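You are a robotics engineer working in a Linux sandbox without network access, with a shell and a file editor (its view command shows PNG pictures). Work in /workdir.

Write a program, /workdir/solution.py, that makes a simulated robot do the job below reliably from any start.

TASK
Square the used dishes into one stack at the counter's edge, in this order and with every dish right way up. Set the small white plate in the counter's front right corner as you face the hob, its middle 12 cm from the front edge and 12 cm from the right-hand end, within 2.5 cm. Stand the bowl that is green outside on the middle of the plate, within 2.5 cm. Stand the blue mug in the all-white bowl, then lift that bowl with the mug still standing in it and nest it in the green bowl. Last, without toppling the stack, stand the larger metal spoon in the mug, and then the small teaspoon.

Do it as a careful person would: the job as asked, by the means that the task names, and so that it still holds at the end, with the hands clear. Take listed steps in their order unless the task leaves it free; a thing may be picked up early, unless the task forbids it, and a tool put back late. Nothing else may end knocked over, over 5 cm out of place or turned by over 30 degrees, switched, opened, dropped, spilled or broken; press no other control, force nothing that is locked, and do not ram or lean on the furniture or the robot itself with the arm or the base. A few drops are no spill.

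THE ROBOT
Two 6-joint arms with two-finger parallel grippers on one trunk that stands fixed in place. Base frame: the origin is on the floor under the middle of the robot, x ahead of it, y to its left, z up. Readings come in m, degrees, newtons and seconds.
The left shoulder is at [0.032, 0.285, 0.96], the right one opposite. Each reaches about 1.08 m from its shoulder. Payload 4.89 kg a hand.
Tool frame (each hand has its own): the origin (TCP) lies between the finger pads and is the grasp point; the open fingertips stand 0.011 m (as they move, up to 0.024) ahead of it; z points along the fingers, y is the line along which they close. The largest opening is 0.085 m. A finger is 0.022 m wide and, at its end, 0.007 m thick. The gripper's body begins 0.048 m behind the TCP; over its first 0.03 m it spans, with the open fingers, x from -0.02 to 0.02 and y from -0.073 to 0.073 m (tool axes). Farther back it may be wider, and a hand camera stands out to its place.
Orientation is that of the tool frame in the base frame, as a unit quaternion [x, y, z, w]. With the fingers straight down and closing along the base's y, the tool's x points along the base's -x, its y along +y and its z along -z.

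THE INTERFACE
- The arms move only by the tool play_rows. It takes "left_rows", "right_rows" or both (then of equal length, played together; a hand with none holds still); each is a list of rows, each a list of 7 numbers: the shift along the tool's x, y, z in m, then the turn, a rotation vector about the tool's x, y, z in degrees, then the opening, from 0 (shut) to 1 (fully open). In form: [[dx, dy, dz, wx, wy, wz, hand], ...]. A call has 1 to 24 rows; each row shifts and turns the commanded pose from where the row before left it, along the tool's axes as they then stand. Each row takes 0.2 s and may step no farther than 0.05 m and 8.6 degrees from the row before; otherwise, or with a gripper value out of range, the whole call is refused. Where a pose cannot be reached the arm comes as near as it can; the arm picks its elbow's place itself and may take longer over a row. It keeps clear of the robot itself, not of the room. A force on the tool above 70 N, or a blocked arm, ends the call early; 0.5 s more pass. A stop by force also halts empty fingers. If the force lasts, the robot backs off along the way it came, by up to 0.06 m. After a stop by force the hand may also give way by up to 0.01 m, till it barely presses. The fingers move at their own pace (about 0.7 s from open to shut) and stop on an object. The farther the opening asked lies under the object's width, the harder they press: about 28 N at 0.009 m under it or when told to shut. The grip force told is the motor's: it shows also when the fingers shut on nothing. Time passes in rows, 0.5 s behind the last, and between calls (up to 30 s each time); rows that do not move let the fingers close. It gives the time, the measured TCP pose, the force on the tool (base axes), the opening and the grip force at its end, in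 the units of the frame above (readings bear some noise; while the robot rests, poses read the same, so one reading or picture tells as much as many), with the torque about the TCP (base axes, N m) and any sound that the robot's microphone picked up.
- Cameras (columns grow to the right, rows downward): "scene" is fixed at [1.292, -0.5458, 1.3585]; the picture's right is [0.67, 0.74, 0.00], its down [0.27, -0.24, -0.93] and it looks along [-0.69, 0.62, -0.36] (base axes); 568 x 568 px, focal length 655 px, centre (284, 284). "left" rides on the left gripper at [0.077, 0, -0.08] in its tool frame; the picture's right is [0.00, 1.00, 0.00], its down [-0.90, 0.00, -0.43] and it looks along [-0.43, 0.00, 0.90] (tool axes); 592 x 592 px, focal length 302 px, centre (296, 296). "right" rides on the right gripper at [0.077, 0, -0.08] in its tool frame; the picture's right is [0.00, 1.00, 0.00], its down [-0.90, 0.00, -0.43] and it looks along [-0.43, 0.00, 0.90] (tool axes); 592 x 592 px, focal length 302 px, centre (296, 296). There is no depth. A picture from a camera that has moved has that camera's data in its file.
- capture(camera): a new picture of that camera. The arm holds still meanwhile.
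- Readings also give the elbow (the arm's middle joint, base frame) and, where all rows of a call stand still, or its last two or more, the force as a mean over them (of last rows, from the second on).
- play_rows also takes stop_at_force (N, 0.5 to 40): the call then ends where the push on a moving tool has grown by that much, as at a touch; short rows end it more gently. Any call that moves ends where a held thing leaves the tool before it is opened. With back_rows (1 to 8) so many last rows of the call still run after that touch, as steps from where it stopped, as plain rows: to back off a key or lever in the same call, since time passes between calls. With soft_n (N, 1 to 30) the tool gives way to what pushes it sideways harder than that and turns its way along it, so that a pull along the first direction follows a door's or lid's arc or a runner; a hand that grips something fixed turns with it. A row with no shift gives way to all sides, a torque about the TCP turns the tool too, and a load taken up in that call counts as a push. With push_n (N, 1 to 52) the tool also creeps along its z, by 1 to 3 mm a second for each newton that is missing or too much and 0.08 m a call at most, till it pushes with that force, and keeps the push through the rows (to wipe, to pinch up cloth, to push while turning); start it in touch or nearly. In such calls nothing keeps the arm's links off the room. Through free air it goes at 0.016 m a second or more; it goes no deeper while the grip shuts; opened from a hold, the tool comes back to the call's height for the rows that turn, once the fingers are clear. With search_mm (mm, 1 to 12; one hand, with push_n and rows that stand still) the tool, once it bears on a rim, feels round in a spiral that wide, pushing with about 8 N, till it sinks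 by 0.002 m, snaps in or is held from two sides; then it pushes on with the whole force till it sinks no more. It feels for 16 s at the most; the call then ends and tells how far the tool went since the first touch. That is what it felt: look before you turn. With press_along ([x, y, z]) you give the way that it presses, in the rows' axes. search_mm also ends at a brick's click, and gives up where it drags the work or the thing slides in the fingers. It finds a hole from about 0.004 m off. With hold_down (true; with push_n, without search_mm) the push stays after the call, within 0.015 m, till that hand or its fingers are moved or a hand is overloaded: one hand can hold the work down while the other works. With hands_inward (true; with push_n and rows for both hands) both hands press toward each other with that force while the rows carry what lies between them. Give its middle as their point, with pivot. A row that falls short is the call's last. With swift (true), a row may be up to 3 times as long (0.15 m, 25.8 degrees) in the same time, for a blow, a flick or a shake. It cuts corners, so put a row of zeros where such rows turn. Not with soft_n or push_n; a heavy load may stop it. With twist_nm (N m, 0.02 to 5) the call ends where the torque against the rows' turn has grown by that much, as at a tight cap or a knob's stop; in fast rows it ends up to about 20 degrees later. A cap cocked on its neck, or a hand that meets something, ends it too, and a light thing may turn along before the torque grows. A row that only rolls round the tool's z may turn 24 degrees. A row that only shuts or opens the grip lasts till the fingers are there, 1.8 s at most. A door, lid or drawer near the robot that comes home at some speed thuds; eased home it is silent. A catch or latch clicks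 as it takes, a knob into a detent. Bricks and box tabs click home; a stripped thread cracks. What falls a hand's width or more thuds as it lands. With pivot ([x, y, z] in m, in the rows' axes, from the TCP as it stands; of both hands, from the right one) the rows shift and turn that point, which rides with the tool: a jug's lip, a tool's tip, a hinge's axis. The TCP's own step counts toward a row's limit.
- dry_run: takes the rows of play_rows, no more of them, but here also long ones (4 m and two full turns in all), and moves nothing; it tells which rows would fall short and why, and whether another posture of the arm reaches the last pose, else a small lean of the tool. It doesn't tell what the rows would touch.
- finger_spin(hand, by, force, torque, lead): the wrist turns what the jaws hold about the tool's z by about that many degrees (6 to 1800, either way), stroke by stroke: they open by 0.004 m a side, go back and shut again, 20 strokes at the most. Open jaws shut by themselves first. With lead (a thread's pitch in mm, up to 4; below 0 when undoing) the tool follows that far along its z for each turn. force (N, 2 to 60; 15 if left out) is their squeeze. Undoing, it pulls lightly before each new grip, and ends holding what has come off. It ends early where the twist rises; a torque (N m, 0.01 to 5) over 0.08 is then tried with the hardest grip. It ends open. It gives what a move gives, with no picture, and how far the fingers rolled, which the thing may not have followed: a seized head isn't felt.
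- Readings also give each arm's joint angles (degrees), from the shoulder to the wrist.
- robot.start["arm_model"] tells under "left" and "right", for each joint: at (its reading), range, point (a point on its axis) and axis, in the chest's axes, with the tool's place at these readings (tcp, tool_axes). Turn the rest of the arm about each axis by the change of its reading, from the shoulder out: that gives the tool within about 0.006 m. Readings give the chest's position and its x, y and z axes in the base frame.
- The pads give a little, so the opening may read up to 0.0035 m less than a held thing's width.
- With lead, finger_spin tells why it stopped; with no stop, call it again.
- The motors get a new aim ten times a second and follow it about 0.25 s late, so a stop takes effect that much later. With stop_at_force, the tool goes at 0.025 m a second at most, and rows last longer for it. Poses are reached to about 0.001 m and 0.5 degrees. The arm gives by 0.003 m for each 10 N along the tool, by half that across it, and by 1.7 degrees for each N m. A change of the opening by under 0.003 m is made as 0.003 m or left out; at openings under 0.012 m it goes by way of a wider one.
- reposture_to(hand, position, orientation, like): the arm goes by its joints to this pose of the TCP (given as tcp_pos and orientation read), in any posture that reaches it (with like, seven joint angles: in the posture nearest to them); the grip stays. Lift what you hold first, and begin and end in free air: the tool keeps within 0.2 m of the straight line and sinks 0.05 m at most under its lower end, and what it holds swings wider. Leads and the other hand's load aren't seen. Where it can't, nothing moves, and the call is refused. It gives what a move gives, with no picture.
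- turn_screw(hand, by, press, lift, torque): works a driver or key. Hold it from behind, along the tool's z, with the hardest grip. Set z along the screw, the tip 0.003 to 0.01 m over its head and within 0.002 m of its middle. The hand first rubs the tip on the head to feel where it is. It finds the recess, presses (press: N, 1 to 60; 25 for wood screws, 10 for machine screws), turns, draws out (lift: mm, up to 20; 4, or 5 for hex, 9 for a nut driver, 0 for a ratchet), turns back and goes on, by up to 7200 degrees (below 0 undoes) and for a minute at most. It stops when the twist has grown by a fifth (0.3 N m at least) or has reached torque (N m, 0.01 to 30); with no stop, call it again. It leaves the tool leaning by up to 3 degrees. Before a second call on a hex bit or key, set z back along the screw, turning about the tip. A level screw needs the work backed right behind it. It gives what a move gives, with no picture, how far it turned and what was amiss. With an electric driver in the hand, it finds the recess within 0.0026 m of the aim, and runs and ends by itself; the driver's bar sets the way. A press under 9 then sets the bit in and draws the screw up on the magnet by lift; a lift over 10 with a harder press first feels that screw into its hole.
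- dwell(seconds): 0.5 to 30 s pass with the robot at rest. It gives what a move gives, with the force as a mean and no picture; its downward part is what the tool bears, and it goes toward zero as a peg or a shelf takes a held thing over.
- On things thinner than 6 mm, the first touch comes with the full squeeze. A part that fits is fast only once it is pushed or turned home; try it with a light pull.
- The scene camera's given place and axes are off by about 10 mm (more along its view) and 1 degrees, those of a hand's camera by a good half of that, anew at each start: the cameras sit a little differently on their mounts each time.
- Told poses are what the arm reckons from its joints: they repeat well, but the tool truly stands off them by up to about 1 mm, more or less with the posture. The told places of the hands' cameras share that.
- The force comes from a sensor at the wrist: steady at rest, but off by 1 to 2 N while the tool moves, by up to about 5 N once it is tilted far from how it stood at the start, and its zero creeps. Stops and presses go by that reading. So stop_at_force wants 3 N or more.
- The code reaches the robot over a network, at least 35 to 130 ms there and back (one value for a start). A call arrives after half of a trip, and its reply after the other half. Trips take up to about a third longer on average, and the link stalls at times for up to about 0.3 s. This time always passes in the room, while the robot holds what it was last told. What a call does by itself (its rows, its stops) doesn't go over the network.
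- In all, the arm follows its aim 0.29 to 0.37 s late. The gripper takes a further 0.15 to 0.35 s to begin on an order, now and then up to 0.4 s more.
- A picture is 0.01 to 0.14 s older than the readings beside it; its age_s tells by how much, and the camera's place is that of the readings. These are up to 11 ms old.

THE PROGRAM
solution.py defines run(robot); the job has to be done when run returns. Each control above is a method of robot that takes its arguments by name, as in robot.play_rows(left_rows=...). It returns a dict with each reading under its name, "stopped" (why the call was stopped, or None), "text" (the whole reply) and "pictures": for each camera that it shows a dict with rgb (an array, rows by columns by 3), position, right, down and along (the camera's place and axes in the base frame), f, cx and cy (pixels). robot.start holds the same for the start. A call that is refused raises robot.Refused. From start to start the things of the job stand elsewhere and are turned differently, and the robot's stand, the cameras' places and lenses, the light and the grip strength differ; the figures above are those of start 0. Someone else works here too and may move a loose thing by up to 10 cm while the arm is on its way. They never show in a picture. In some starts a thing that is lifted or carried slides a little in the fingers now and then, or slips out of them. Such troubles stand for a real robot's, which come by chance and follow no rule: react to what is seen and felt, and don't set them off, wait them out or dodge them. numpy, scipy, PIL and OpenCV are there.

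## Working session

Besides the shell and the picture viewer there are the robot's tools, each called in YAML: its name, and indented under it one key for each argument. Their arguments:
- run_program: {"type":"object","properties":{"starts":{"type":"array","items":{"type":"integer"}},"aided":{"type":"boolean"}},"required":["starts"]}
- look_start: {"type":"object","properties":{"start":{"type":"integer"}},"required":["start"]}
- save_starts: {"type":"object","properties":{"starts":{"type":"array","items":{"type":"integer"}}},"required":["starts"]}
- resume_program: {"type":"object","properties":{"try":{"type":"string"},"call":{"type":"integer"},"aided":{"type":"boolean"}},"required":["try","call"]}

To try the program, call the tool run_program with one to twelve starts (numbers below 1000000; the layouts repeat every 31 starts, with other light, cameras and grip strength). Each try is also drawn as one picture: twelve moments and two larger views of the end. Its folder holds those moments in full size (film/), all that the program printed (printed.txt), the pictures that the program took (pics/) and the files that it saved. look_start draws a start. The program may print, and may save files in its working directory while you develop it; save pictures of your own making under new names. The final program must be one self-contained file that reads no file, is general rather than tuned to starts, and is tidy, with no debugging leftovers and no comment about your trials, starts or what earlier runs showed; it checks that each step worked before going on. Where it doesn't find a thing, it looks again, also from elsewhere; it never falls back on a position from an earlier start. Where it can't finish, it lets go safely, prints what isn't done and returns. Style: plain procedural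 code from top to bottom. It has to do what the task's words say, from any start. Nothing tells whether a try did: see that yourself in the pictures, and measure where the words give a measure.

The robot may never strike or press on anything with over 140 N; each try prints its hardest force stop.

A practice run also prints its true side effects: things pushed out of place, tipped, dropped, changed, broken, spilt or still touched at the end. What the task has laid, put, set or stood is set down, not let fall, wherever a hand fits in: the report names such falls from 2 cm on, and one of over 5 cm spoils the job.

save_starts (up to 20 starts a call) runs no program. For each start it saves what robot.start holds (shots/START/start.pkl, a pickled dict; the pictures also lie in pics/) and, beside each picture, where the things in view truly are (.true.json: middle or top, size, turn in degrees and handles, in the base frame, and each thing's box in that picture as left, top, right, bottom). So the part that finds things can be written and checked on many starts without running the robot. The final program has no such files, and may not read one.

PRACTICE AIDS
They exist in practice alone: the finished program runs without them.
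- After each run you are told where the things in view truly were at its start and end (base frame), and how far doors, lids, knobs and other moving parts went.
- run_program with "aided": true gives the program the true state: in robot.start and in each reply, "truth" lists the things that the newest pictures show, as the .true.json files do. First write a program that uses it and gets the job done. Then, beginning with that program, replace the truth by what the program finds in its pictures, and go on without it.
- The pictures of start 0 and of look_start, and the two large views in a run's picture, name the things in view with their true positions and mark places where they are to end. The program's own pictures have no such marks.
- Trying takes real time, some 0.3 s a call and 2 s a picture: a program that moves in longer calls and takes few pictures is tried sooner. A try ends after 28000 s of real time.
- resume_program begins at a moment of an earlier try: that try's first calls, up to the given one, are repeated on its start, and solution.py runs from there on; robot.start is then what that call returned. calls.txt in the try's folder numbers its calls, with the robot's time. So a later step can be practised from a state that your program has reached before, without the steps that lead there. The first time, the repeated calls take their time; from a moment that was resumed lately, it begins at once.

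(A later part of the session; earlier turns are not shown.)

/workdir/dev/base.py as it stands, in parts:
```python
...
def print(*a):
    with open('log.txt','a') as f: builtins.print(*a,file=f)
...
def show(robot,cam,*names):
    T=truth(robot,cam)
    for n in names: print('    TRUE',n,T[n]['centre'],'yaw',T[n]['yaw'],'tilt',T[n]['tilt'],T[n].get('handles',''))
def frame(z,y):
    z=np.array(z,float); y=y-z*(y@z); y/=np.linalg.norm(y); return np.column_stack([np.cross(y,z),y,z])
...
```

run_program:
  starts: [5,6,7,8,9,11,14,15,17,18]
  aided: true

```text
start 5: the program ran to its end; ended at 29 s after 25 calls; force stops 0; side effects: none; picture: runs/013_start5/film.png
truly, at the start (base frame, m): side plate middle [0.535, -0.07, 0.92], turned -90.0 degrees; counter front strip top [0.535, 0.65, 0.91], turned -90.0 degrees; scrap bowl middle [0.7, 0.09, 0.944], turned -90.0 degrees; mug middle [0.713, -0.323, 0.957], turned 46.0 degrees; cereal bowl middle [0.515, 0.15, 0.944], turned -90.0 degrees; spoon middle [0.593, 0.541, 0.919], turned 141.0 degrees; teaspoon middle [0.655, 0.324, 0.917], turned -84.0 degrees; front right knob middle [0.71, 0.35, 0.93], turned to 0.0 degrees (shut 0.0, open 240.0); back right knob middle [0.71, 0.46, 0.93], turned to 0.0 degrees (shut 0.0, open 240.0)
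truly, at the end (base frame, m): side plate middle [0.535, -0.07, 0.92], turned -90.0 degrees; counter front strip top [0.535, 0.65, 0.91], turned -90.0 degrees; scrap bowl middle [0.7, 0.09, 0.944], turned -90.0 degrees; mug middle [0.713, -0.323, 0.957], turned 46.0 degrees; cereal bowl middle [0.515, 0.15, 0.944], turned -90.0 degrees; spoon middle [0.593, 0.541, 0.919], turned 141.0 degrees; teaspoon middle [0.655, 0.324, 0.917], turned -84.0 degrees; warming knob middle [0.71, 0.65, 0.93], turned to 0.0 degrees (shut 0.0, open 240.0); back right knob middle [0.71, 0.46, 0.93], turned to 0.0 degrees (shut 0.0, open 240.0); oven temperature dial middle [0.393, 0.48, 0.816], turned to 0.0 degrees (shut 0.0, open 260.0); front right knob middle [0.71, 0.35, 0.93], turned to 0.0 degrees (shut 0.0, open 240.0); back left knob middle [0.71, 0.84, 0.93], turned to 0.0 degrees (shut 0.0, open 240.0); oven mode dial middle [0.393, 0.82, 0.816], turned to 0.0 degrees (shut 0.0, open 270.0); glass lid middle [0.931, 0.485, 1.073], turned -90.0 degrees; stock pot middle [0.931, 0.483, 0.982], turned -90.0 degrees; front left knob middle [0.71, 0.95, 0.93], turned to 0.0 degrees (shut 0.0, open 240.0)
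truly, parts that move: front right knob turns from 0 (shut) to 240 (open) degrees: 0 at the start, 0 to 0 on the way, 0 at the end; back right knob turns from 0 (shut) to 240 (open) degrees: 0 at the start, 0 to 0 on the way, 0 at the end; top utensil unit drawer slides from 0 (shut) to 475 (open) mm: 0 at the start, 0 to 0 on the way, 0 at the end; oven temperature dial turns from 0 (shut) to 260 (open) degrees: 0 at the start, 0 to 0 on the way, 0 at the end; warming knob turns from 0 (shut) to 240 (open) degrees: 0 at the start, 0 to 0 on the way, 0 at the end; back left knob turns from 0 (shut) to 240 (open) degrees: 0 at the start, 0 to 0 on the way, 0 at the end; oven mode dial turns from 0 (shut) to 270 (open) degrees: 0 at the start, 0 to 0 on the way, 0 at the end; front left knob turns from 0 (shut) to 240 (open) degrees: 0 at the start, 0 to 0 on the way, 0 at the end

start 6: the program ran to its end; ended at 32 s after 25 calls; force stops 0; side effects: none; picture: runs/013_start6/film.png
truly, at the start (base frame, m): side plate middle [0.544, -0.108, 0.92], turned -171.0 degrees; counter front strip top [0.585, 0.65, 0.91], turned -90.0 degrees; scrap bowl middle [0.75, 0.155, 0.944], turned -103.0 degrees; mug middle [0.96, -0.371, 0.957], turned -44.0 degrees; cereal bowl middle [0.527, 0.333, 0.944], turned -76.0 degrees; spoon middle [0.641, 0.515, 0.919], turned -152.0 degrees; teaspoon middle [0.69, 0.361, 0.917], turned -75.0 degrees
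truly, at the end (base frame, m): side plate middle [0.544, -0.108, 0.92], turned -171.0 degrees; counter front strip top [0.585, 0.65, 0.91], turned -90.0 degrees; scrap bowl middle [0.75, 0.155, 0.944], turned -103.0 degrees; mug middle [0.96, -0.371, 0.957], turned -44.0 degrees; cereal bowl middle [0.527, 0.333, 0.944], turned -76.0 degrees; spoon middle [0.641, 0.515, 0.919], turned -152.0 degrees; teaspoon middle [0.69, 0.361, 0.917], turned -75.0 degrees; warming knob middle [0.76, 0.65, 0.93], turned to 0.0 degrees (shut 0.0, open 240.0); oven temperature dial middle [0.443, 0.48, 0.816], turned to 0.0 degrees (shut 0.0, open 260.0); back right knob middle [0.76, 0.46, 0.93], turned to 0.0 degrees (shut 0.0, open 240.0); front right knob middle [0.76, 0.35, 0.93], turned to 0.0 degrees (shut 0.0, open 240.0); oven mode dial middle [0.443, 0.82, 0.816], turned to 0.0 degrees (shut 0.0, open 270.0); turnip chunk middle [0.888, 0.437, 0.979], turned -91.0 degrees; turnip chunk middle [0.902, 0.474, 0.985], turned -90.0 degrees; turnip chunk middle [0.915, 0.499, 0.983], turned -93.0 degrees; turnip chunk middle [0.91, 0.447, 0.983], turned -93.0 degrees
truly, parts that move: front right knob turns from 0 (shut) to 240 (open) degrees: 0 at the start, 0 to 0 on the way, 0 at the end; back right knob turns from 0 (shut) to 240 (open) degrees: 0 at the start, 0 to 0 on the way, 0 at the end; oven temperature dial turns from 0 (shut) to 260 (open) degrees: 0 at the start, 0 to 0 on the way, 0 at the end; warming knob turns from 0 (shut) to 240 (open) degrees: 0 at the start, 0 to 0 on the way, 0 at the end; oven mode dial turns from 0 (shut) to 270 (open) degrees: 0 at the start, 0 to 0 on the way, 0 at the end

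start 7: the program ran to its end; ended at 32 s after 25 calls; force stops 0; side effects: none; picture: runs/013_start7/film.png
truly, at the start (base frame, m): side plate middle [0.573, -0.115, 0.92], turned 97.0 degrees; counter front strip top [0.535, 0.7, 0.91], turned -90.0 degrees; scrap bowl middle [0.675, 0.255, 0.944], turned -174.0 degrees; mug middle [0.753, -0.261, 0.957], turned 103.0 degrees; cereal bowl middle [0.488, 0.135, 0.944], turned 164.0 degrees; spoon middle [0.527, 0.529, 0.919], turned -112.0 degrees; teaspoon middle [0.452, 0.301, 0.917], turned -37.0 degrees; front right knob middle [0.71, 0.4, 0.93], turned to 0.0 degrees (shut 0.0, open 240.0)
truly, at the end (base frame, m): side plate middle [0.573, -0.115, 0.92], turned 97.0 degrees; counter front strip top [0.535, 0.7, 0.91], turned -90.0 degrees; scrap bowl middle [0.675, 0.255, 0.944], turned -174.0 degrees; mug middle [0.753, -0.261, 0.957], turned 103.0 degrees; cereal bowl middle [0.488, 0.135, 0.944], turned 164.0 degrees; spoon middle [0.527, 0.529, 0.919], turned -112.0 degrees; teaspoon middle [0.452, 0.301, 0.917], turned -37.0 degrees; back right knob middle [0.71, 0.51, 0.93], turned to 0.0 degrees (shut 0.0, open 240.0); warming knob middle [0.71, 0.7, 0.93], turned to 0.0 degrees (shut 0.0, open 240.0); oven temperature dial middle [0.393, 0.53, 0.816], turned to 0.0 degrees (shut 0.0, open 260.0); back left knob middle [0.71, 0.89, 0.93], turned to 0.0 degrees (shut 0.0, open 240.0); glass lid middle [0.931, 0.535, 1.073], turned -90.0 degrees; oven mode dial middle [0.393, 0.87, 0.816], turned to 0.0 degrees (shut 0.0, open 270.0); stock pot middle [0.931, 0.533, 0.982], turned -90.0 degrees
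truly, parts that move: front right knob turns from 0 (shut) to 240 (open) degrees: 0 at the start, 0 to 0 on the way, 0 at the end; top utensil unit drawer slides from 0 (shut) to 475 (open) mm: 0 at the start, 0 to 0 on the way, 0 at the end; back right knob turns from 0 (shut) to 240 (open) degrees: 0 at the start, 0 to 0 on the way, 0 at the end; oven temperature dial turns from 0 (shut) to 260 (open) degrees: 0 at the start, 0 to 0 on the way, 0 at the end; warming knob turns from 0 (shut) to 240 (open) degrees: 0 at the start, 0 to 0 on the way, 0 at the end; back left knob turns from 0 (shut) to 240 (open) degrees: 0 at the start, 0 to 0 on the way, 0 at the end; oven mode dial turns from 0 (shut) to 270 (open) degrees: 0 at the start, 0 to 0 on the way, 0 at the end

start 8: the program ran to its end; ended at 30 s after 25 calls; force stops 0; side effects: none; picture: runs/013_start8/film.png
truly, at the start (base frame, m): side plate middle [0.551, -0.148, 0.92], turned 173.0 degrees; counter front strip top [0.535, 0.7, 0.91], turned -90.0 degrees; scrap bowl middle [0.7, 0.14, 0.944], turned -90.0 degrees; mug middle [0.818, -0.279, 0.957], turned -149.0 degrees; cereal bowl middle [0.578, 0.332, 0.944], turned 84.0 degrees; spoon middle [0.512, 0.558, 0.919], turned 12.0 degrees; teaspoon middle [0.471, 0.45, 0.917], turned 178.0 degrees; front right knob middle [0.71, 0.4, 0.93], turned to 0.0 degrees (shut 0.0, open 240.0); back right knob middle [0.71, 0.51, 0.93], turned to 0.0 degrees (shut 0.0, open 240.0)
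truly, at the end (base frame, m): side plate middle [0.551, -0.148, 0.92], turned 173.0 degrees; counter front strip top [0.535, 0.7, 0.91], turned -90.0 degrees; scrap bowl middle [0.7, 0.14, 0.944], turned -90.0 degrees; mug middle [0.818, -0.279, 0.957], turned -149.0 degrees; cereal bowl middle [0.578, 0.332, 0.944], turned 84.0 degrees; spoon middle [0.512, 0.558, 0.919], turned 12.0 degrees; teaspoon middle [0.471, 0.45, 0.917], turned 178.0 degrees; back right knob middle [0.71, 0.51, 0.93], turned to 0.0 degrees (shut 0.0, open 240.0); warming knob middle [0.71, 0.7, 0.93], turned to 0.0 degrees (shut 0.0, open 240.0); front right knob middle [0.71, 0.4, 0.93], turned to 0.0 degrees (shut 0.0, open 240.0); oven temperature dial middle [0.393, 0.53, 0.816], turned to 0.0 degrees (shut 0.0, open 260.0); back left knob middle [0.71, 0.89, 0.93], turned to 0.0 degrees (shut 0.0, open 240.0); glass lid middle [0.931, 0.535, 1.073], turned -90.0 degrees; oven mode dial middle [0.393, 0.87, 0.816], turned to 0.0 degrees (shut 0.0, open 270.0); stock pot middle [0.931, 0.533, 0.982], turned -90.0 degrees
truly, parts that move: front right knob turns from 0 (shut) to 240 (open) degrees: 0 at the start, 0 to 0 on the way, 0 at the end; back right knob turns from 0 (shut) to 240 (open) degrees: 0 at the start, 0 to 0 on the way, 0 at the end; top utensil unit drawer slides from 0 (shut) to 475 (open) mm: 0 at the start, 0 to 0 on the way, 0 at the end; oven temperature dial turns from 0 (shut) to 260 (open) degrees: 0 at the start, 0 to 0 on the way, 0 at the end; warming knob turns from 0 (shut) to 240 (open) degrees: 0 at the start, 0 to 0 on the way, 0 at the end; back left knob turns from 0 (shut) to 240 (open) degrees: 0 at the start, 0 to 0 on the way, 0 at the end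; oven mode dial turns from 0 (shut) to 270 (open) degrees: 0 at the start, 0 to 0 on the way, 0 at the end

start 9: the program ran to its end; ended at 33 s after 25 calls; force stops 0; side effects: none; picture: runs/013_start9/film.png
truly, at the start (base frame, m): side plate middle [0.44, -0.02, 0.92], turned 92.0 degrees; counter front strip top [0.485, 0.75, 0.91], turned -90.0 degrees; scrap bowl middle [0.65, 0.19, 0.944], turned -90.0 degrees; mug middle [0.876, -0.26, 0.957], turned -76.0 degrees; cereal bowl middle [0.473, 0.194, 0.944], turned 14.0 degrees; spoon middle [0.432, 0.645, 0.919], turned 44.0 degrees; teaspoon middle [0.403, 0.43, 0.917], turned -20.0 degrees
truly, at the end (base frame, m): side plate middle [0.44, -0.02, 0.92], turned 92.0 degrees; counter front strip top [0.485, 0.75, 0.91], turned -90.0 degrees; scrap bowl middle [0.65, 0.19, 0.944], turned -90.0 degrees; mug middle [0.876, -0.26, 0.957], turned -76.0 degrees; cereal bowl middle [0.473, 0.194, 0.944], turned 14.0 degrees; spoon middle [0.432, 0.645, 0.919], turned 44.0 degrees; teaspoon middle [0.403, 0.43, 0.917], turned -20.0 degrees; back right knob middle [0.66, 0.56, 0.93], turned to 0.0 degrees (shut 0.0, open 240.0); front right knob middle [0.66, 0.45, 0.93], turned to 0.0 degrees (shut 0.0, open 240.0); stock pot middle [0.881, 0.583, 0.982], turned -90.0 degrees
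truly, parts that move: front right knob turns from 0 (shut) to 240 (open) degrees: 0 at the start, 0 to 0 on the way, 0 at the end; top utensil unit drawer slides from 0 (shut) to 475 (open) mm: 0 at the start, 0 to 0 on the way, 0 at the end; back right knob turns from 0 (shut) to 240 (open) degrees: 0 at the start, 0 to 0 on the way, 0 at the end; warming knob turns from 0 (shut) to 240 (open) degrees: 0 at the start, 0 to 0 on the way, 0 at the end

start 11: the program ran to its end; ended at 31 s after 25 calls; force stops 0; side effects: none; picture: runs/013_start11/film.png
truly, at the start (base frame, m): side plate middle [0.51, -0.167, 0.92], turned 86.0 degrees; counter front strip top [0.535, 0.65, 0.91], turned -90.0 degrees; scrap bowl middle [0.7, 0.09, 0.944], turned -90.0 degrees; mug middle [0.701, -0.317, 0.957], turned -101.0 degrees; cereal bowl middle [0.491, 0.108, 0.944], turned 19.0 degrees; spoon middle [0.575, 0.545, 0.919], turned -138.0 degrees; teaspoon middle [0.507, 0.309, 0.917], turned 80.0 degrees
truly, at the end (base frame, m): side plate middle [0.51, -0.167, 0.92], turned 86.0 degrees; counter front strip top [0.535, 0.65, 0.91], turned -90.0 degrees; scrap bowl middle [0.7, 0.09, 0.944], turned -90.0 degrees; mug middle [0.701, -0.317, 0.957], turned -101.0 degrees; cereal bowl middle [0.491, 0.108, 0.944], turned 19.0 degrees; spoon middle [0.575, 0.545, 0.919], turned -138.0 degrees; teaspoon middle [0.507, 0.309, 0.917], turned 80.0 degrees; warming knob middle [0.71, 0.65, 0.93], turned to 0.0 degrees (shut 0.0, open 240.0); back right knob middle [0.71, 0.46, 0.93], turned to 0.0 degrees (shut 0.0, open 240.0); oven temperature dial middle [0.393, 0.48, 0.816], turned to 0.0 degrees (shut 0.0, open 260.0); front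 right knob middle [0.71, 0.35, 0.93], turned to 0.0 degrees (shut 0.0, open 240.0); back left knob middle [0.71, 0.84, 0.93], turned to 0.0 degrees (shut 0.0, open 240.0); oven mode dial middle [0.393, 0.82, 0.816], turned to 0.0 degrees (shut 0.0, open 270.0); stock pot middle [0.931, 0.483, 0.982], turned -90.0 degrees; front left knob middle [0.71, 0.95, 0.93], turned to 0.0 degrees (shut 0.0, open 240.0)
truly, parts that move: front right knob turns from 0 (shut) to 240 (open) degrees: 0 at the start, 0 to 0 on the way, 0 at the end; back right knob turns from 0 (shut) to 240 (open) degrees: 0 at the start, 0 to 0 on the way, 0 at the end; top utensil unit drawer slides from 0 (shut) to 475 (open) mm: 0 at the start, 0 to 0 on the way, 0 at the end; oven temperature dial turns from 0 (shut) to 260 (open) degrees: 0 at the start, 0 to 0 on the way, 0 at the end; warming knob turns from 0 (shut) to 240 (open) degrees: 0 at the start, 0 to 0 on the way, 0 at the end; back left knob turns from 0 (shut) to 240 (open) degrees: 0 at the start, 0 to 0 on the way, 0 at the end; oven mode dial turns from 0 (shut) to 270 (open) degrees: 0 at the start, 0 to 0 on the way, 0 at the end; front left knob turns from 0 (shut) to 240 (open) degrees: 0 at the start, 0 to 0 on the way, 0 at the end

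start 14: the program ran to its end; ended at 32 s after 25 calls; force stops 0; side effects: none; picture: runs/013_start14/film.png
truly, at the start (base frame, m): side plate middle [0.529, -0.004, 0.92], turned 95.0 degrees; counter front strip top [0.585, 0.75, 0.91], turned -90.0 degrees; scrap bowl middle [0.767, 0.261, 0.944], turned 92.0 degrees; mug middle [0.764, -0.293, 0.957], turned -86.0 degrees; cereal bowl middle [0.518, 0.211, 0.944], turned -78.0 degrees; spoon middle [0.561, 0.646, 0.919], turned 138.0 degrees; teaspoon middle [0.5, 0.492, 0.917], turned 166.0 degrees
truly, at the end (base frame, m): side plate middle [0.529, -0.004, 0.92], turned 95.0 degrees; counter front strip top [0.585, 0.75, 0.91], turned -90.0 degrees; scrap bowl middle [0.767, 0.261, 0.944], turned 92.0 degrees; mug middle [0.764, -0.293, 0.957], turned -86.0 degrees; cereal bowl middle [0.518, 0.211, 0.944], turned -78.0 degrees; spoon middle [0.561, 0.646, 0.919], turned 138.0 degrees; teaspoon middle [0.5, 0.492, 0.917], turned 166.0 degrees; oven temperature dial middle [0.443, 0.58, 0.816], turned to 0.0 degrees (shut 0.0, open 260.0); back right knob middle [0.76, 0.56, 0.93], turned to 0.0 degrees (shut 0.0, open 240.0); front right knob middle [0.76, 0.45, 0.93], turned to 0.0 degrees (shut 0.0, open 240.0); warming knob middle [0.76, 0.75, 0.93], turned to 0.0 degrees (shut 0.0, open 240.0); oven mode dial middle [0.443, 0.92, 0.816], turned to 0.0 degrees (shut 0.0, open 270.0)
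truly, parts that move: front right knob turns from 0 (shut) to 240 (open) degrees: 0 at the start, 0 to 0 on the way, 0 at the end; back right knob turns from 0 (shut) to 240 (open) degrees: 0 at the start, 0 to 0 on the way, 0 at the end; oven temperature dial turns from 0 (shut) to 260 (open) degrees: 0 at the start, 0 to 0 on the way, 0 at the end; warming knob turns from 0 (shut) to 240 (open) degrees: 0 at the start, 0 to 0 on the way, 0 at the end; top utensil unit drawer slides from 0 (shut) to 475 (open) mm: 0 at the start, 0 to 0 on the way, 0 at the end; oven mode dial turns from 0 (shut) to 270 (open) degrees: 0 at the start, 0 to 0 on the way, 0 at the end

start 15: the program ran to its end; ended at 29 s after 25 calls; force stops 0; side effects: none; picture: runs/013_start15/film.png
truly, at the start (base frame, m): side plate middle [0.523, -0.052, 0.92], turned 2.0 degrees; counter front strip top [0.535, 0.7, 0.91], turned -90.0 degrees; scrap bowl middle [0.685, 0.208, 0.944], turned -3.0 degrees; mug middle [0.696, -0.23, 0.957], turned 178.0 degrees; cereal bowl middle [0.515, 0.2, 0.944], turned -90.0 degrees; spoon middle [0.536, 0.603, 0.919], turned -116.0 degrees; teaspoon middle [0.508, 0.337, 0.917], turned 9.0 degrees
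truly, at the end (base frame, m): side plate middle [0.523, -0.052, 0.92], turned 2.0 degrees; counter front strip top [0.535, 0.7, 0.91], turned -90.0 degrees; scrap bowl middle [0.685, 0.208, 0.944], turned -3.0 degrees; mug middle [0.696, -0.23, 0.957], turned 178.0 degrees; cereal bowl middle [0.515, 0.2, 0.944], turned -90.0 degrees; spoon middle [0.536, 0.603, 0.919], turned -116.0 degrees; teaspoon middle [0.508, 0.337, 0.917], turned 9.0 degrees; back right knob middle [0.71, 0.51, 0.93], turned to 0.0 degrees (shut 0.0, open 240.0); warming knob middle [0.71, 0.7, 0.93], turned to 0.0 degrees (shut 0.0, open 240.0); front right knob middle [0.71, 0.4, 0.93], turned to 0.0 degrees (shut 0.0, open 240.0); oven temperature dial middle [0.393, 0.53, 0.816], turned to 0.0 degrees (shut 0.0, open 260.0); back left knob middle [0.71, 0.89, 0.93], turned to 0.0 degrees (shut 0.0, open 240.0); oven mode dial middle [0.393, 0.87, 0.816], turned to 0.0 degrees (shut 0.0, open 270.0); stock pot middle [0.931, 0.533, 0.982], turned -90.0 degrees
truly, parts that move: front right knob turns from 0 (shut) to 240 (open) degrees: 0 at the start, 0 to 0 on the way, 0 at the end; top utensil unit drawer slides from 0 (shut) to 475 (open) mm: 0 at the start, 0 to 0 on the way, 0 at the end; back right knob turns from 0 (shut) to 240 (open) degrees: 0 at the start, 0 to 0 on the way, 0 at the end; oven temperature dial turns from 0 (shut) to 260 (open) degrees: 0 at the start, 0 to 0 on the way, 0 at the end; warming knob turns from 0 (shut) to 240 (open) degrees: 0 at the start, 0 to 0 on the way, 0 at the end; back left knob turns from 0 (shut) to 240 (open) degrees: 0 at the start, 0 to 0 on the way, 0 at the end; oven mode dial turns from 0 (shut) to 270 (open) degrees: 0 at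 the start, 0 to 0 on the way, 0 at the end

start 17: the program ran to its end; ended at 30 s after 25 calls; force stops 0; side effects: none; picture: runs/013_start17/film.png
truly, at the start (base frame, m): side plate middle [0.531, -0.062, 0.92], turned 97.0 degrees; counter front strip top [0.535, 0.7, 0.91], turned -90.0 degrees; scrap bowl middle [0.687, 0.169, 0.944], turned 90.0 degrees; mug middle [0.911, -0.291, 0.957], turned -17.0 degrees; cereal bowl middle [0.515, 0.2, 0.944], turned -90.0 degrees; spoon middle [0.455, 0.477, 0.919], turned -84.0 degrees; teaspoon middle [0.645, 0.458, 0.917], turned 88.0 degrees; front right knob middle [0.71, 0.4, 0.93], turned to 0.0 degrees (shut 0.0, open 240.0)
truly, at the end (base frame, m): side plate middle [0.531, -0.062, 0.92], turned 97.0 degrees; counter front strip top [0.535, 0.7, 0.91], turned -90.0 degrees; scrap bowl middle [0.687, 0.169, 0.944], turned 90.0 degrees; mug middle [0.911, -0.291, 0.957], turned -17.0 degrees; cereal bowl middle [0.515, 0.2, 0.944], turned -90.0 degrees; spoon middle [0.455, 0.477, 0.919], turned -84.0 degrees; teaspoon middle [0.645, 0.458, 0.917], turned 88.0 degrees; back right knob middle [0.71, 0.51, 0.93], turned to 0.0 degrees (shut 0.0, open 240.0); warming knob middle [0.71, 0.7, 0.93], turned to 0.0 degrees (shut 0.0, open 240.0); front right knob middle [0.71, 0.4, 0.93], turned to 0.0 degrees (shut 0.0, open 240.0); oven temperature dial middle [0.393, 0.53, 0.816], turned to 0.0 degrees (shut 0.0, open 260.0); back left knob middle [0.71, 0.89, 0.93], turned to 0.0 degrees (shut 0.0, open 240.0); glass lid middle [0.931, 0.535, 1.073], turned -90.0 degrees; oven mode dial middle [0.393, 0.87, 0.816], turned to 0.0 degrees (shut 0.0, open 270.0); stock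 pot middle [0.931, 0.533, 0.982], turned -90.0 degrees
truly, parts that move: front right knob turns from 0 (shut) to 240 (open) degrees: 0 at the start, 0 to 0 on the way, 0 at the end; back right knob turns from 0 (shut) to 240 (open) degrees: 0 at the start, 0 to 0 on the way, 0 at the end; oven temperature dial turns from 0 (shut) to 260 (open) degrees: 0 at the start, 0 to 0 on the way, 0 at the end; warming knob turns from 0 (shut) to 240 (open) degrees: 0 at the start, 0 to 0 on the way, 0 at the end; back left knob turns from 0 (shut) to 240 (open) degrees: 0 at the start, 0 to 0 on the way, 0 at the end; oven mode dial turns from 0 (shut) to 270 (open) degrees: 0 at the start, 0 to 0 on the way, 0 at the end

start 18: the program ran to its end; ended at 31 s after 25 calls; force stops 0; side effects: none; picture: runs/013_start18/film.png
truly, at the start (base frame, m): side plate middle [0.535, -0.02, 0.92], turned -90.0 degrees; counter front strip top [0.535, 0.7, 0.91], turned -90.0 degrees; scrap bowl middle [0.7, 0.14, 0.944], turned -90.0 degrees; mug middle [0.841, -0.325, 0.957], turned -39.0 degrees; cereal bowl middle [0.515, 0.2, 0.944], turned -90.0 degrees; spoon middle [0.568, 0.504, 0.919], turned 36.0 degrees; teaspoon middle [0.415, 0.459, 0.917], turned 92.0 degrees; front right knob middle [0.71, 0.4, 0.93], turned to 0.0 degrees (shut 0.0, open 240.0); back right knob middle [0.71, 0.51, 0.93], turned to 0.0 degrees (shut 0.0, open 240.0)
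truly, at the end (base frame, m): side plate middle [0.535, -0.02, 0.92], turned -90.0 degrees; counter front strip top [0.535, 0.7, 0.91], turned -90.0 degrees; scrap bowl middle [0.7, 0.14, 0.944], turned -90.0 degrees; mug middle [0.841, -0.325, 0.957], turned -39.0 degrees; cereal bowl middle [0.515, 0.2, 0.944], turned -90.0 degrees; spoon middle [0.568, 0.504, 0.919], turned 36.0 degrees; teaspoon middle [0.415, 0.459, 0.917], turned 92.0 degrees; back right knob middle [0.71, 0.51, 0.93], turned to 0.0 degrees (shut 0.0, open 240.0); warming knob middle [0.71, 0.7, 0.93], turned to 0.0 degrees (shut 0.0, open 240.0); front right knob middle [0.71, 0.4, 0.93], turned to 0.0 degrees (shut 0.0, open 240.0); oven temperature dial middle [0.393, 0.53, 0.816], turned to 0.0 degrees (shut 0.0, open 260.0); turnip chunk middle [0.83, 0.51, 0.983], turned -90.0 degrees; turnip chunk middle [0.842, 0.556, 0.985], turned -88.0 degrees; turnip chunk middle [0.838, 0.487, 0.979], turned -91.0 degrees; turnip chunk middle [0.852, 0.524, 0.985], turned -90.0 degrees; turnip chunk middle [0.866, 0.549, 0.983], turned -93.0 degrees
truly, parts that move: front right knob turns from 0 (shut) to 240 (open) degrees: 0 at the start, 0 to 0 on the way, 0 at the end; back right knob turns from 0 (shut) to 240 (open) degrees: 0 at the start, 0 to 0 on the way, 0 at the end; oven temperature dial turns from 0 (shut) to 260 (open) degrees: 0 at the start, 0 to 0 on the way, 0 at the end; warming knob turns from 0 (shut) to 240 (open) degrees: 0 at the start, 0 to 0 on the way, 0 at the end
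```

```bash
mkdir -p /workdir/src; cd /workdir; cat > src/a_head.py <<'EOF'
"""Stack a plate, two bowls, a mug and two spoons in the front right corner of the counter.

Lengths are in metres, angles in degrees and places in the base frame. A dish is known by
the middle of its rim, a spoon by the end of its handle and the heading of its head.
"""
import itertools
from types import SimpleNamespace

import cv2
import numpy as np
from scipy.optimize import least_squares
from scipy.spatial.transform import Rotation

X, Y, UP = np.eye(3)
FLAT = X + Y
HANDS = ('left', 'right')

PLATE, GREEN, WHITE, MUG = 'plate', 'green bowl', 'white bowl', 'mug'
SPOON, TEASPOON = 'large spoon', 'teaspoon'
RADIUS = {PLATE: 0.099, GREEN: 0.0745, WHITE: 0.0745, MUG: 0.0385}
HEIGHT = {PLATE: 0.019, GREEN: 0.067, WHITE: 0.067, MUG: 0.094}


# ---------------------------------------------------------------- geometry

def norm(vectors):
    return np.linalg.norm(vectors, axis=-1)


def unit(vectors):
    return vectors / (norm(vectors)[..., None] + 1e-12)


def turn(axis, angle):
    return Rotation.from_rotvec(np.radians(angle) * unit(np.asarray(axis, float))).as_matrix()


def heading(angle):
    angle = np.radians(angle)
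    return np.stack([np.cos(angle), np.sin(angle), 0 * angle], -1)


def bearing(vector):
    return np.degrees(np.arctan2(vector[..., 1], vector[..., 0]))


def wrap(angle):
    return (angle + 180) % 360 - 180


def tool(yaw, pitch=0, roll=0):
    """Tool axes: fingers down, then swung up by pitch towards the heading yaw."""
    return turn(UP, yaw) @ turn(Y, 180 - pitch) @ turn(UP, roll)


EOF
cat > src/b_vision.py <<'EOF'
# ---------------------------------------------------------------- cameras

def make_view(hand, picture, opening):
    """A picture with the part that the fingers leave free and its log brightness."""
    rgb = picture['rgb'].astype(np.float32)
    smooth = cv2.GaussianBlur(rgb, (0, 0), 0.8)
    row, column = np.mgrid[:rgb.shape[0], :rgb.shape[1]]
    down = (row - picture['cy']) / picture['f']
    aside = np.abs(column - picture['cx']) / picture['f']
    between = (aside < 4.2 * opening - 0.03) & (down < 0.75)
    beside = (aside > 5.5 * opening + 0.2) & (down < 0.35)
    told = np.column_stack([picture['right'], picture['down'], picture['along']])
    return SimpleNamespace(
        hand=hand, rgb=smooth, free=((down < 0.08) | between | beside).astype(np.float32),
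        white=np.log(smooth.min(2) + 12), grey=np.log(smooth.mean(2) + 12),
        told=(np.array(picture['position']), told), eye=np.array(picture['position']), axes=told,
        f=picture['f'], centre=np.array([picture['cx'], picture['cy']]) - 0.5)


def remount(view, mount):
    """Correct a view by how its camera sits: a shift and a rotation vector in camera axes."""
    eye, axes = view.told
    view.eye = eye + axes @ mount[:3]
    view.axes = axes @ Rotation.from_rotvec(mount[3:]).as_matrix()


def project(view, points):
    local = (points - view.eye) @ view.axes
    depth = local[..., 2:]
    return np.where(depth > 0.02, view.centre + view.f * local[..., :2] / np.maximum(depth, 0.02), -99)


def on_level(view, pixels, height):
    """The points at that height which these pixels show."""
    rays = np.column_stack([(pixels - view.centre) / view.f, np.ones(len(pixels))]) @ view.axes.T
    return view.eye + rays * (height - view.eye[2]) / rays[:, 2:]


def sample(image, pixels):
    """The image's values at an array of pixels (at least 2-D), zero outside it."""
    grid = pixels.reshape(len(pixels), -1, 2).astype(np.float32)
    values = cv2.remap(image, grid, None, cv2.INTER_LINEAR)
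    return values.reshape(pixels.shape[:-1] + image.shape[2:])


def seen(view, pixels):
    return sample(view.free, pixels) > 0.99


def level_grid(middle, span, height, step):
    """A square grid of points at one height: rows run along x, columns along y."""
    offsets = np.arange(-span, span + step / 2, step)
    return np.array([middle[0], middle[1], height]) + offsets[:, None, None] * X + offsets[None, :, None] * Y


def matched_pixels(views):
    """Pixels that show the same speck in two views, for all pairs of views."""
    sift = cv2.SIFT_create(nfeatures=2500, contrastThreshold=0.012)
    found = []
    for view in views:
        image = (16 * np.sqrt(view.rgb.mean(2))).clip(0, 255).astype(np.uint8)
        points, codes = sift.detectAndCompute(image, view.free.astype(np.uint8))
        found.append((np.array([point.pt for point in points]) - 0.25, codes))
    pairs = []
    for i, j in itertools.combinations(range(len(views)), 2):
        if min(len(found[i][0]), len(found[j][0])) < 20 or norm(views[i].eye - views[j].eye) > 0.5:
            continue
        best = cv2.BFMatcher().knnMatch(found[i][1], found[j][1], k=2)
        kept = np.array([(a.queryIdx, a.trainIdx) for a, b in best if a.distance < 0.8 * b.distance])
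        if len(kept) >= 12:
            pairs.append((views[i], views[j], found[i][0][kept[:, 0]], found[j][0][kept[:, 1]]))
    return pairs


def calibrate(views):
    """The counter's height and the mounts of both hand cameras, from the grain of the counter."""
    def gaps(pairs, height):
        return [(on_level(a, at_a, height) - on_level(b, at_b, height))[:, :2] for a, b, at_a, at_b in pairs]

    def misfit(guess):
        for view in views:
            remount(view, guess[1:7] if view.hand == 'left' else guess[7:])
        return np.concatenate([np.concatenate(gaps(pairs, guess[0])).ravel() * 1000, guess[1:] * 30])

    matches = matched_pixels(views)
    if not matches:
        return None
    lowest = min(view.eye[2] for view in views)
    levels = np.arange(lowest - 0.6, lowest - 0.1, 0.005)
    top = max(levels, key=lambda z: np.exp(-(norm(np.concatenate(gaps(matches, z))) / 0.012) ** 2).sum())
    guess = np.r_[top, np.zeros(12)]
    for limit in (0.03, 0.004, 0.0015):
        pairs = []
        for (a, b, at_a, at_b), gap in zip(matches, gaps(matches, guess[0])):
            good = (norm(gap) < limit) & (norm(on_level(a, at_a, guess[0]) - a.eye) < 0.65)
            if good.sum() >= 8:
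                pairs.append((a, b, at_a[good], at_b[good]))
        support = [sum(len(at_a) for a, b, at_a, _ in pairs if a.hand == b.hand == hand) for hand in HANDS]
        if min(support) < 80:
            return None
        guess = least_squares(misfit, guess, loss='cauchy', f_scale=limit * 250, x_scale=0.01).x
        misfit(guess)
    return guess[0], {'left': guess[1:7], 'right': guess[7:]}


# ---------------------------------------------------------------- finding the corner and the dishes

def find_corner(views, top):
    """The counter's front right corner and the directions of its right-hand end and front edge."""
    step, side = 0.002, 130
    square = level_grid([0, 0], 0.45, 0, step)
    best = (0, None)
    for skew in range(-6, 7):
        grid = square @ turn(UP, skew).T + [0.55, -0.35, top]
        total, count = np.zeros((2, 2) + grid.shape[:2])
        for view in views:
            pixels = project(view, grid)
            image = cv2.blur(sample(view.grey, pixels), (3, 3))
            valid = cv2.erode(seen(view, pixels).astype(np.uint8), np.ones((9, 9), np.uint8))
            for axis in (0, 1):
                drop = np.roll(image, 2, axis) - np.roll(image, -2, axis)
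                total[axis] += np.clip(drop, -0.5, 0.5) * valid
                count[axis] += valid
        edge = total / (count + 1)
        front = cv2.blur(edge[0], (side, 1), anchor=(0, 0), borderType=cv2.BORDER_CONSTANT)
        end = cv2.blur(edge[1], (1, side), anchor=(0, 0), borderType=cv2.BORDER_CONSTANT)
        score = np.sqrt(front.clip(0) * end.clip(0))
        if score.max() > best[0]:
            best = (score.max(), (grid.reshape(-1, 3)[score.argmax()], heading(skew), heading(skew + 90)))
    return best[1] if best[0] > 0.1 else None


def rim_candidates(views, radius, height, middle, span):
    """The likeliest middles of a bright rim of this size, the best first."""
    step = radius / 30
    grid = level_grid(middle, span + radius + 0.01, height, step)
    offsets = level_grid([0, 0], 34, 0, 1)[..., :2]
    ring = np.exp(-0.5 * ((norm(offsets) - 30) / 0.9) ** 2).astype(np.float32)
    ring /= ring.sum()
    total, count = np.zeros((2,) + grid.shape[:2])
    for view in views:
        pixels = project(view, grid)
        valid = cv2.erode(seen(view, pixels).astype(np.float32), np.ones((5, 5), np.uint8))
        valid *= norm((grid - view.eye) * FLAT) < 1.7 * (view.eye[2] - height) + radius
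        slope = np.stack(np.gradient(cv2.GaussianBlur(sample(view.white, pixels), (0, 0), 0.8)), -1)
        slope *= (valid / (norm(slope) + 0.05))[..., None]
        for axis in (0, 1):
            inward = (-ring * unit(offsets)[..., axis]).astype(np.float32)
            total += cv2.filter2D(slope[..., axis], -1, inward, borderType=cv2.BORDER_CONSTANT)
        count += cv2.filter2D(valid, -1, ring, borderType=cv2.BORDER_CONSTANT)
    score = total / (count + 0.5)
    peaks = (score == cv2.dilate(score, np.ones((21, 21)))) & (score > 0.12)
    peaks &= norm(grid[..., :2] - middle[:2]) < span
    return grid[peaks][np.argsort(-score[peaks])][:6]


def rim_points(pose, radius):
    """Points round a rim whose pose is its middle and a small tilt about x and y in radians."""
    tilt = Rotation.from_rotvec([pose[3], pose[4], 0]).as_matrix()
    return pose[:3] + radius * heading(np.arange(0, 360, 3)) @ tilt.T


def rim_edges(view, pose, radius, reach):
    """Where the picture darkens outwards within reach of the rim: indices, pixels and normals."""
    points = rim_points(pose, radius)
    pixels = project(view, points)
    along = unit(np.roll(pixels, -1, 0) - np.roll(pixels, 1, 0))
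    normals = along[:, ::-1] * [1, -1]
    normals *= np.sign(np.sum(normals * (pixels - pixels.mean(0))))
    width = np.maximum(2.0, reach * view.f / norm(points - view.eye))
    offsets = np.linspace(-1, 1, 41) * width[:, None]
    line = pixels[:, None] + offsets[..., None] * normals[:, None]
    inner, outer = (sample(view.white, line + shift * normals[:, None]) for shift in (-0.8, 0.8))
    drop = np.exp(inner) - np.exp(outer)
    index, peak = np.arange(len(pixels)), drop.argmax(1)
    visible = seen(view, line[:, ::10]).all(1) & seen(view, line[:, -1:] + 2 * normals[:, None])[:, 0]
    good = visible & (peak > 0) & (peak < 40) & ((inner - outer)[index, peak] > 0.035)
    return index[good], line[index, peak][good], normals[good], visible.sum()


def fit_rim(views, middle, radius, loose=0.002, tilt=0.0, reach=0.008):
    """Fit a rim to the pictures. Its height may give by about loose and its tilt by tilt degrees.

    Returns its middle, its axis and the share of the rim in view that the pictures bear out.
    """
    start = np.r_[middle, 0, 0]
    stiffness = 2 / np.array([1, 1, loose, np.radians(tilt) + 1e-4, np.radians(tilt) + 1e-4])

    def misfit(pose):
        points = rim_points(pose, radius)
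        off = [np.sum((project(view, points[index]) - pixels) * normals, 1)
               for view, (index, pixels, normals, _) in zip(views, edges)]
        return np.concatenate(off)

    def cost(pose, scale):
        off = misfit(pose) / scale
        return np.r_[np.sign(off) * np.sqrt(np.log1p(off ** 2)), (pose - start) * stiffness]

    pose = start
    for share, scale in ((1, 4.0), (0.5, 2.0), (0.25, 1.0)):
        edges = [rim_edges(view, pose, radius, reach * share) for view in views]
        if sum(len(edge[0]) for edge in edges) < 25:
            return SimpleNamespace(middle=np.array(middle), axis=UP, support=0.0)
        pose = least_squares(cost, pose, args=(scale,), x_scale=[1, 1, 1, 10, 10], max_nfev=20).x
    support = np.sum(np.abs(misfit(pose)) < 1.2) / max(70, sum(edge[3] for edge in edges))
    axis = Rotation.from_rotvec([pose[3], pose[4], 0]).apply(UP)
    return SimpleNamespace(middle=pose[:3], axis=axis, support=support)


def is_blue(rgb):
    return (rgb[..., 2] > 2.0 * rgb[..., 0] + 8) & (rgb[..., 2] > 1.3 * rgb[..., 1] + 5)


def is_green(rgb):
    return (rgb[..., 1] > 1.45 * rgb[..., 0] + 4) & (rgb[..., 1] > 1.3 * rgb[..., 2] + 4)


def wall_share(views, name, middle, coloured):
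    """The share of a dish's outer wall that has this colour, or None if no view shows the wall."""
    outward = heading(np.arange(0, 360, 6))
    taper = 0 if name == MUG else 0.3
    points = middle + (RADIUS[name] - 0.014 * taper) * outward - 0.014 * UP
    colours = []
    for view in views:
        facing = np.sum(unit(view.eye - points) * unit(outward - taper * UP), 1) > 0.15
        pixels = project(view, points)[:, None]
        colours.extend(coloured(sample(view.rgb, pixels))[facing & seen(view, pixels)[:, 0], 0])
    return np.mean(colours) if len(colours) >= 8 else None


def handle_bearing(views, middle):
    """The heading of the mug's handle, or None if no view shows it."""
    angles = np.arange(0, 360, 4)
    bow = [(0.050, 0.016), (0.058, 0.017), (0.066, 0.023), (0.071, 0.035), (0.069, 0.05), (0.06, 0.065)]
    points = np.stack([middle + out * heading(angles) - below * UP for out, below in bow], 1)
    rim = rim_points(np.r_[middle, 0, 0], RADIUS[MUG] + 0.003)
    votes, count = np.zeros((2, len(angles)))
    for view in views:
        body = project(view, np.vstack([rim, rim - HEIGHT[MUG] * UP]))
        if body.min() == -99:
            continue
        clear = view.free.copy()
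        cv2.fillConvexPoly(clear, cv2.convexHull(body.astype(np.int32)), 0)
        pixels = project(view, points)
        valid = sample(clear, pixels) > 0.99
        votes += (is_blue(sample(view.rgb, pixels)) & valid).sum(1)
        count += valid.sum(1)
    score = votes / (count + 3)
    score = sum(np.roll(score, shift) for shift in (-1, 0, 1)) / 3
    return angles[score.argmax()] if score.max() > 0.25 else None


EOF
cat > dev/load.py <<'EOF'
import pickle,glob,numpy as np,sys,time,os
np.set_printoptions(precision=1,suppress=True,linewidth=200)
for f in sorted(glob.glob('/workdir/src/*.py')): exec(compile(open(f).read(),f,'exec'))
def survey_data(k):
    D=pickle.load(open(f'/workdir/runs/013_start{k}/data.pkl','rb'))
    s=pickle.load(open(f'/workdir/shots/{k}/start.pkl','rb'))
    T={}
    for d in D: T.update({t['name']:t for t in d['truth']})
    V=[make_view(d['hand'],d['pic'],0.085) for d in D]
    V0=[make_view(h,s['pictures'][h],0.085) for h in HANDS]
    return V0,V,T
NAMES={PLATE:'side plate',GREEN:'scrap bowl',WHITE:'cereal bowl',MUG:'mug'}
def true_rim(T,n):
    t=T[NAMES[n]]; c=np.array(t['centre'])
    if n==MUG: c=c-0.019*heading(t['yaw'])
    c[2]=t['foot_top_z'][1]; return c
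STARTS=[5,6,7,8,9,11,14,15,17,18]
EOF
cat > dev/t1.py <<'EOF'
exec(open('/workdir/dev/load.py').read())
cal={}
for k in STARTS:
    V0,V,T=survey_data(k); t=time.time()
    top,m=calibrate(V0+V[:10]); cal[k]=(top,m)
    t1=time.time()-t
    for v in V: remount(v,m[v.hand])
    c=find_corner([v for v in V if v.hand=='right'],top)
    print(k,'top',round((top-0.91)*1000,2),m['left']*1000,m['right']*1000,'t %.1f %.1f'%(t1,time.time()-t-t1),'corner',c[0]*1000,bearing(c[1]))
pickle.dump(cal,open('/workdir/dev/cal.pkl','wb'))
EOF
python3 dev/t1.py
```

```text
5 top 0.59 [ 0.8 -0.8  0.2 -2.7 -0.6  8.6] [-2.   2.2  6.6  0.1 -1.6  0.9] t 5.4 1.4 corner [ 400.4 -441.4  910.6] -1.0
6 top 0.88 [-5.5 -3.3  9.6 -0.1  7.8  3.8] [ 0.   1.8 10.5 11.9  3.6  3.2] t 4.2 1.3 corner [ 452.  -448.   910.9] 0.0
7 top 1.06 [ 4.6 -4.3  7.9  9.6 -7.3 -1.1] [-3.8  2.1  2.3 -3.8 -3.1 -8.8] t 5.1 1.3 corner [ 401.2 -395.4  911.1] -1.0
8 top 1.19 [-1.9 -4.6  8.8  8.8 -7.1  4.1] [ -8.9  -4.3 -14.2  -5.7   5.5 -11.7] t 4.8 1.3 corner [ 399.2 -395.4  911.2] -1.0
9 top 1.38 [-2.  -3.4 14.5  2.4 -5.1  5.7] [ 0.5  0.3  4.2  5.8 -1.8 -9.3] t 5.1 1.3 corner [ 354.  -346.   911.4] 0.0
11 top 0.3 [ 5.2  1.8 -1.5 -1.5 -0.5  0. ] [ 5.1  3.  11.  -1.7  6.6 -1.9] t 4.6 1.4 corner [ 402.  -446.   910.3] 0.0
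14 top 0.45 [ 0.6  0.8  2.  -9.2 -9.2 -4.3] [-1.8  1.8 -0.3  9.2  3.1  9.2] t 4.9 1.4 corner [ 452.  -348.   910.5] 0.0
15 top 0.51 [ 8.7 -7.6  4.9 -7.7  8.6  8.3] [-2.5  3.7 -6.5  1.7  0.8  1.3] t 5.4 1.4 corner [ 402.  -396.   910.5] 0.0
17 top 0.88 [  0.7  -0.4  -3.5  -6.2 -10.5  -4.7] [ -3.1  -1.2  -7.4  -3.  -10.2  -4. ] t 5.9 1.3 corner [ 402.  -398.   910.9] 0.0
18 top 0.05 [-6.5 -0.1 10.9 -0.4 -9.1  3. ] [ -2.8   0.2   0.7 -28.1  -6.7  -7.1] t 5.4 1.5 corner [ 402. -396.  910.] 0.0
```

```bash
cd /workdir; cat > dev/t2.py <<'EOF'
exec(open('/workdir/dev/load.py').read())
cal=pickle.load(open('/workdir/dev/cal.pkl','rb'))
ims=[]
for k in STARTS:
    V0,V,T=survey_data(k); top,m=cal[k]
    for v in V: remount(v,m[v.hand])
    V=V[:10]
    if k in (5,7):
        g=level_grid([0.45,-0.4],0.12,top,0.0008)
        ims.append(np.hstack([sample(v.rgb,project(v,g)) for v in V[:5]]))
    for n in (PLATE,GREEN,MUG):
        t=time.time()
        C=rim_candidates(V,RADIUS[n],top+HEIGHT[n],np.array([0.7,0.05]),0.62); o=f'{k} {n} t{time.time()-t:.1f}'
        for c in C[:4]:
            near=[v for v in V if norm((v.eye-c)*FLAT)<0.5]
            f=fit_rim(near,c,RADIUS[n],loose=0.004)
            e=min([(norm(f.middle-true_rim(T,x)),x) for x in RADIUS])
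            sh=wall_share(near,n,f.middle,is_blue if n==MUG else is_green)
            o+=f' | s{f.support:.2f} c{-1 if sh is None else sh:.2f} '+(f'{e[1][:5]} {(f.middle-true_rim(T,e[1]))*1000}' if e[0]<0.015 else 'x')
            if n==MUG and e[0]<0.015: o+=f" h{wrap(handle_bearing(near,f.middle)-T['mug']['yaw'])}"
        print(o)
cv2.imwrite('v/a.jpg',(np.sqrt(np.vstack(ims))*16)[...,::-1])
EOF
python3 dev/t2.py
```

```text
5 plate t0.8 | s0.86 c0.00 plate [-0.3 -0.8  2.1] | s0.00 c-1.00 x | s0.00 c-1.00 x | s0.00 c-1.00 x
5 green bowl t1.1 | s0.81 c1.00 green [-0.7  0.4  2. ] | s0.72 c0.00 white [0.9 0.4 1.9] | s0.35 c0.00 x | s0.27 c0.00 xTraceback (most recent call last):
  File "/workdir/dev/t2.py", line 20, in <module>
    if n==MUG and e[0]<0.015: o+=f" h{wrap(handle_bearing(near,f.middle)-T['mug']['yaw'])}"
                                           ~~~~~~~~~~~~~~~~~~~~~~~~~~~~~^~~~~~~~~~~~~~~~
TypeError: unsupported operand type(s) for -: 'NoneType' and 'float'
```

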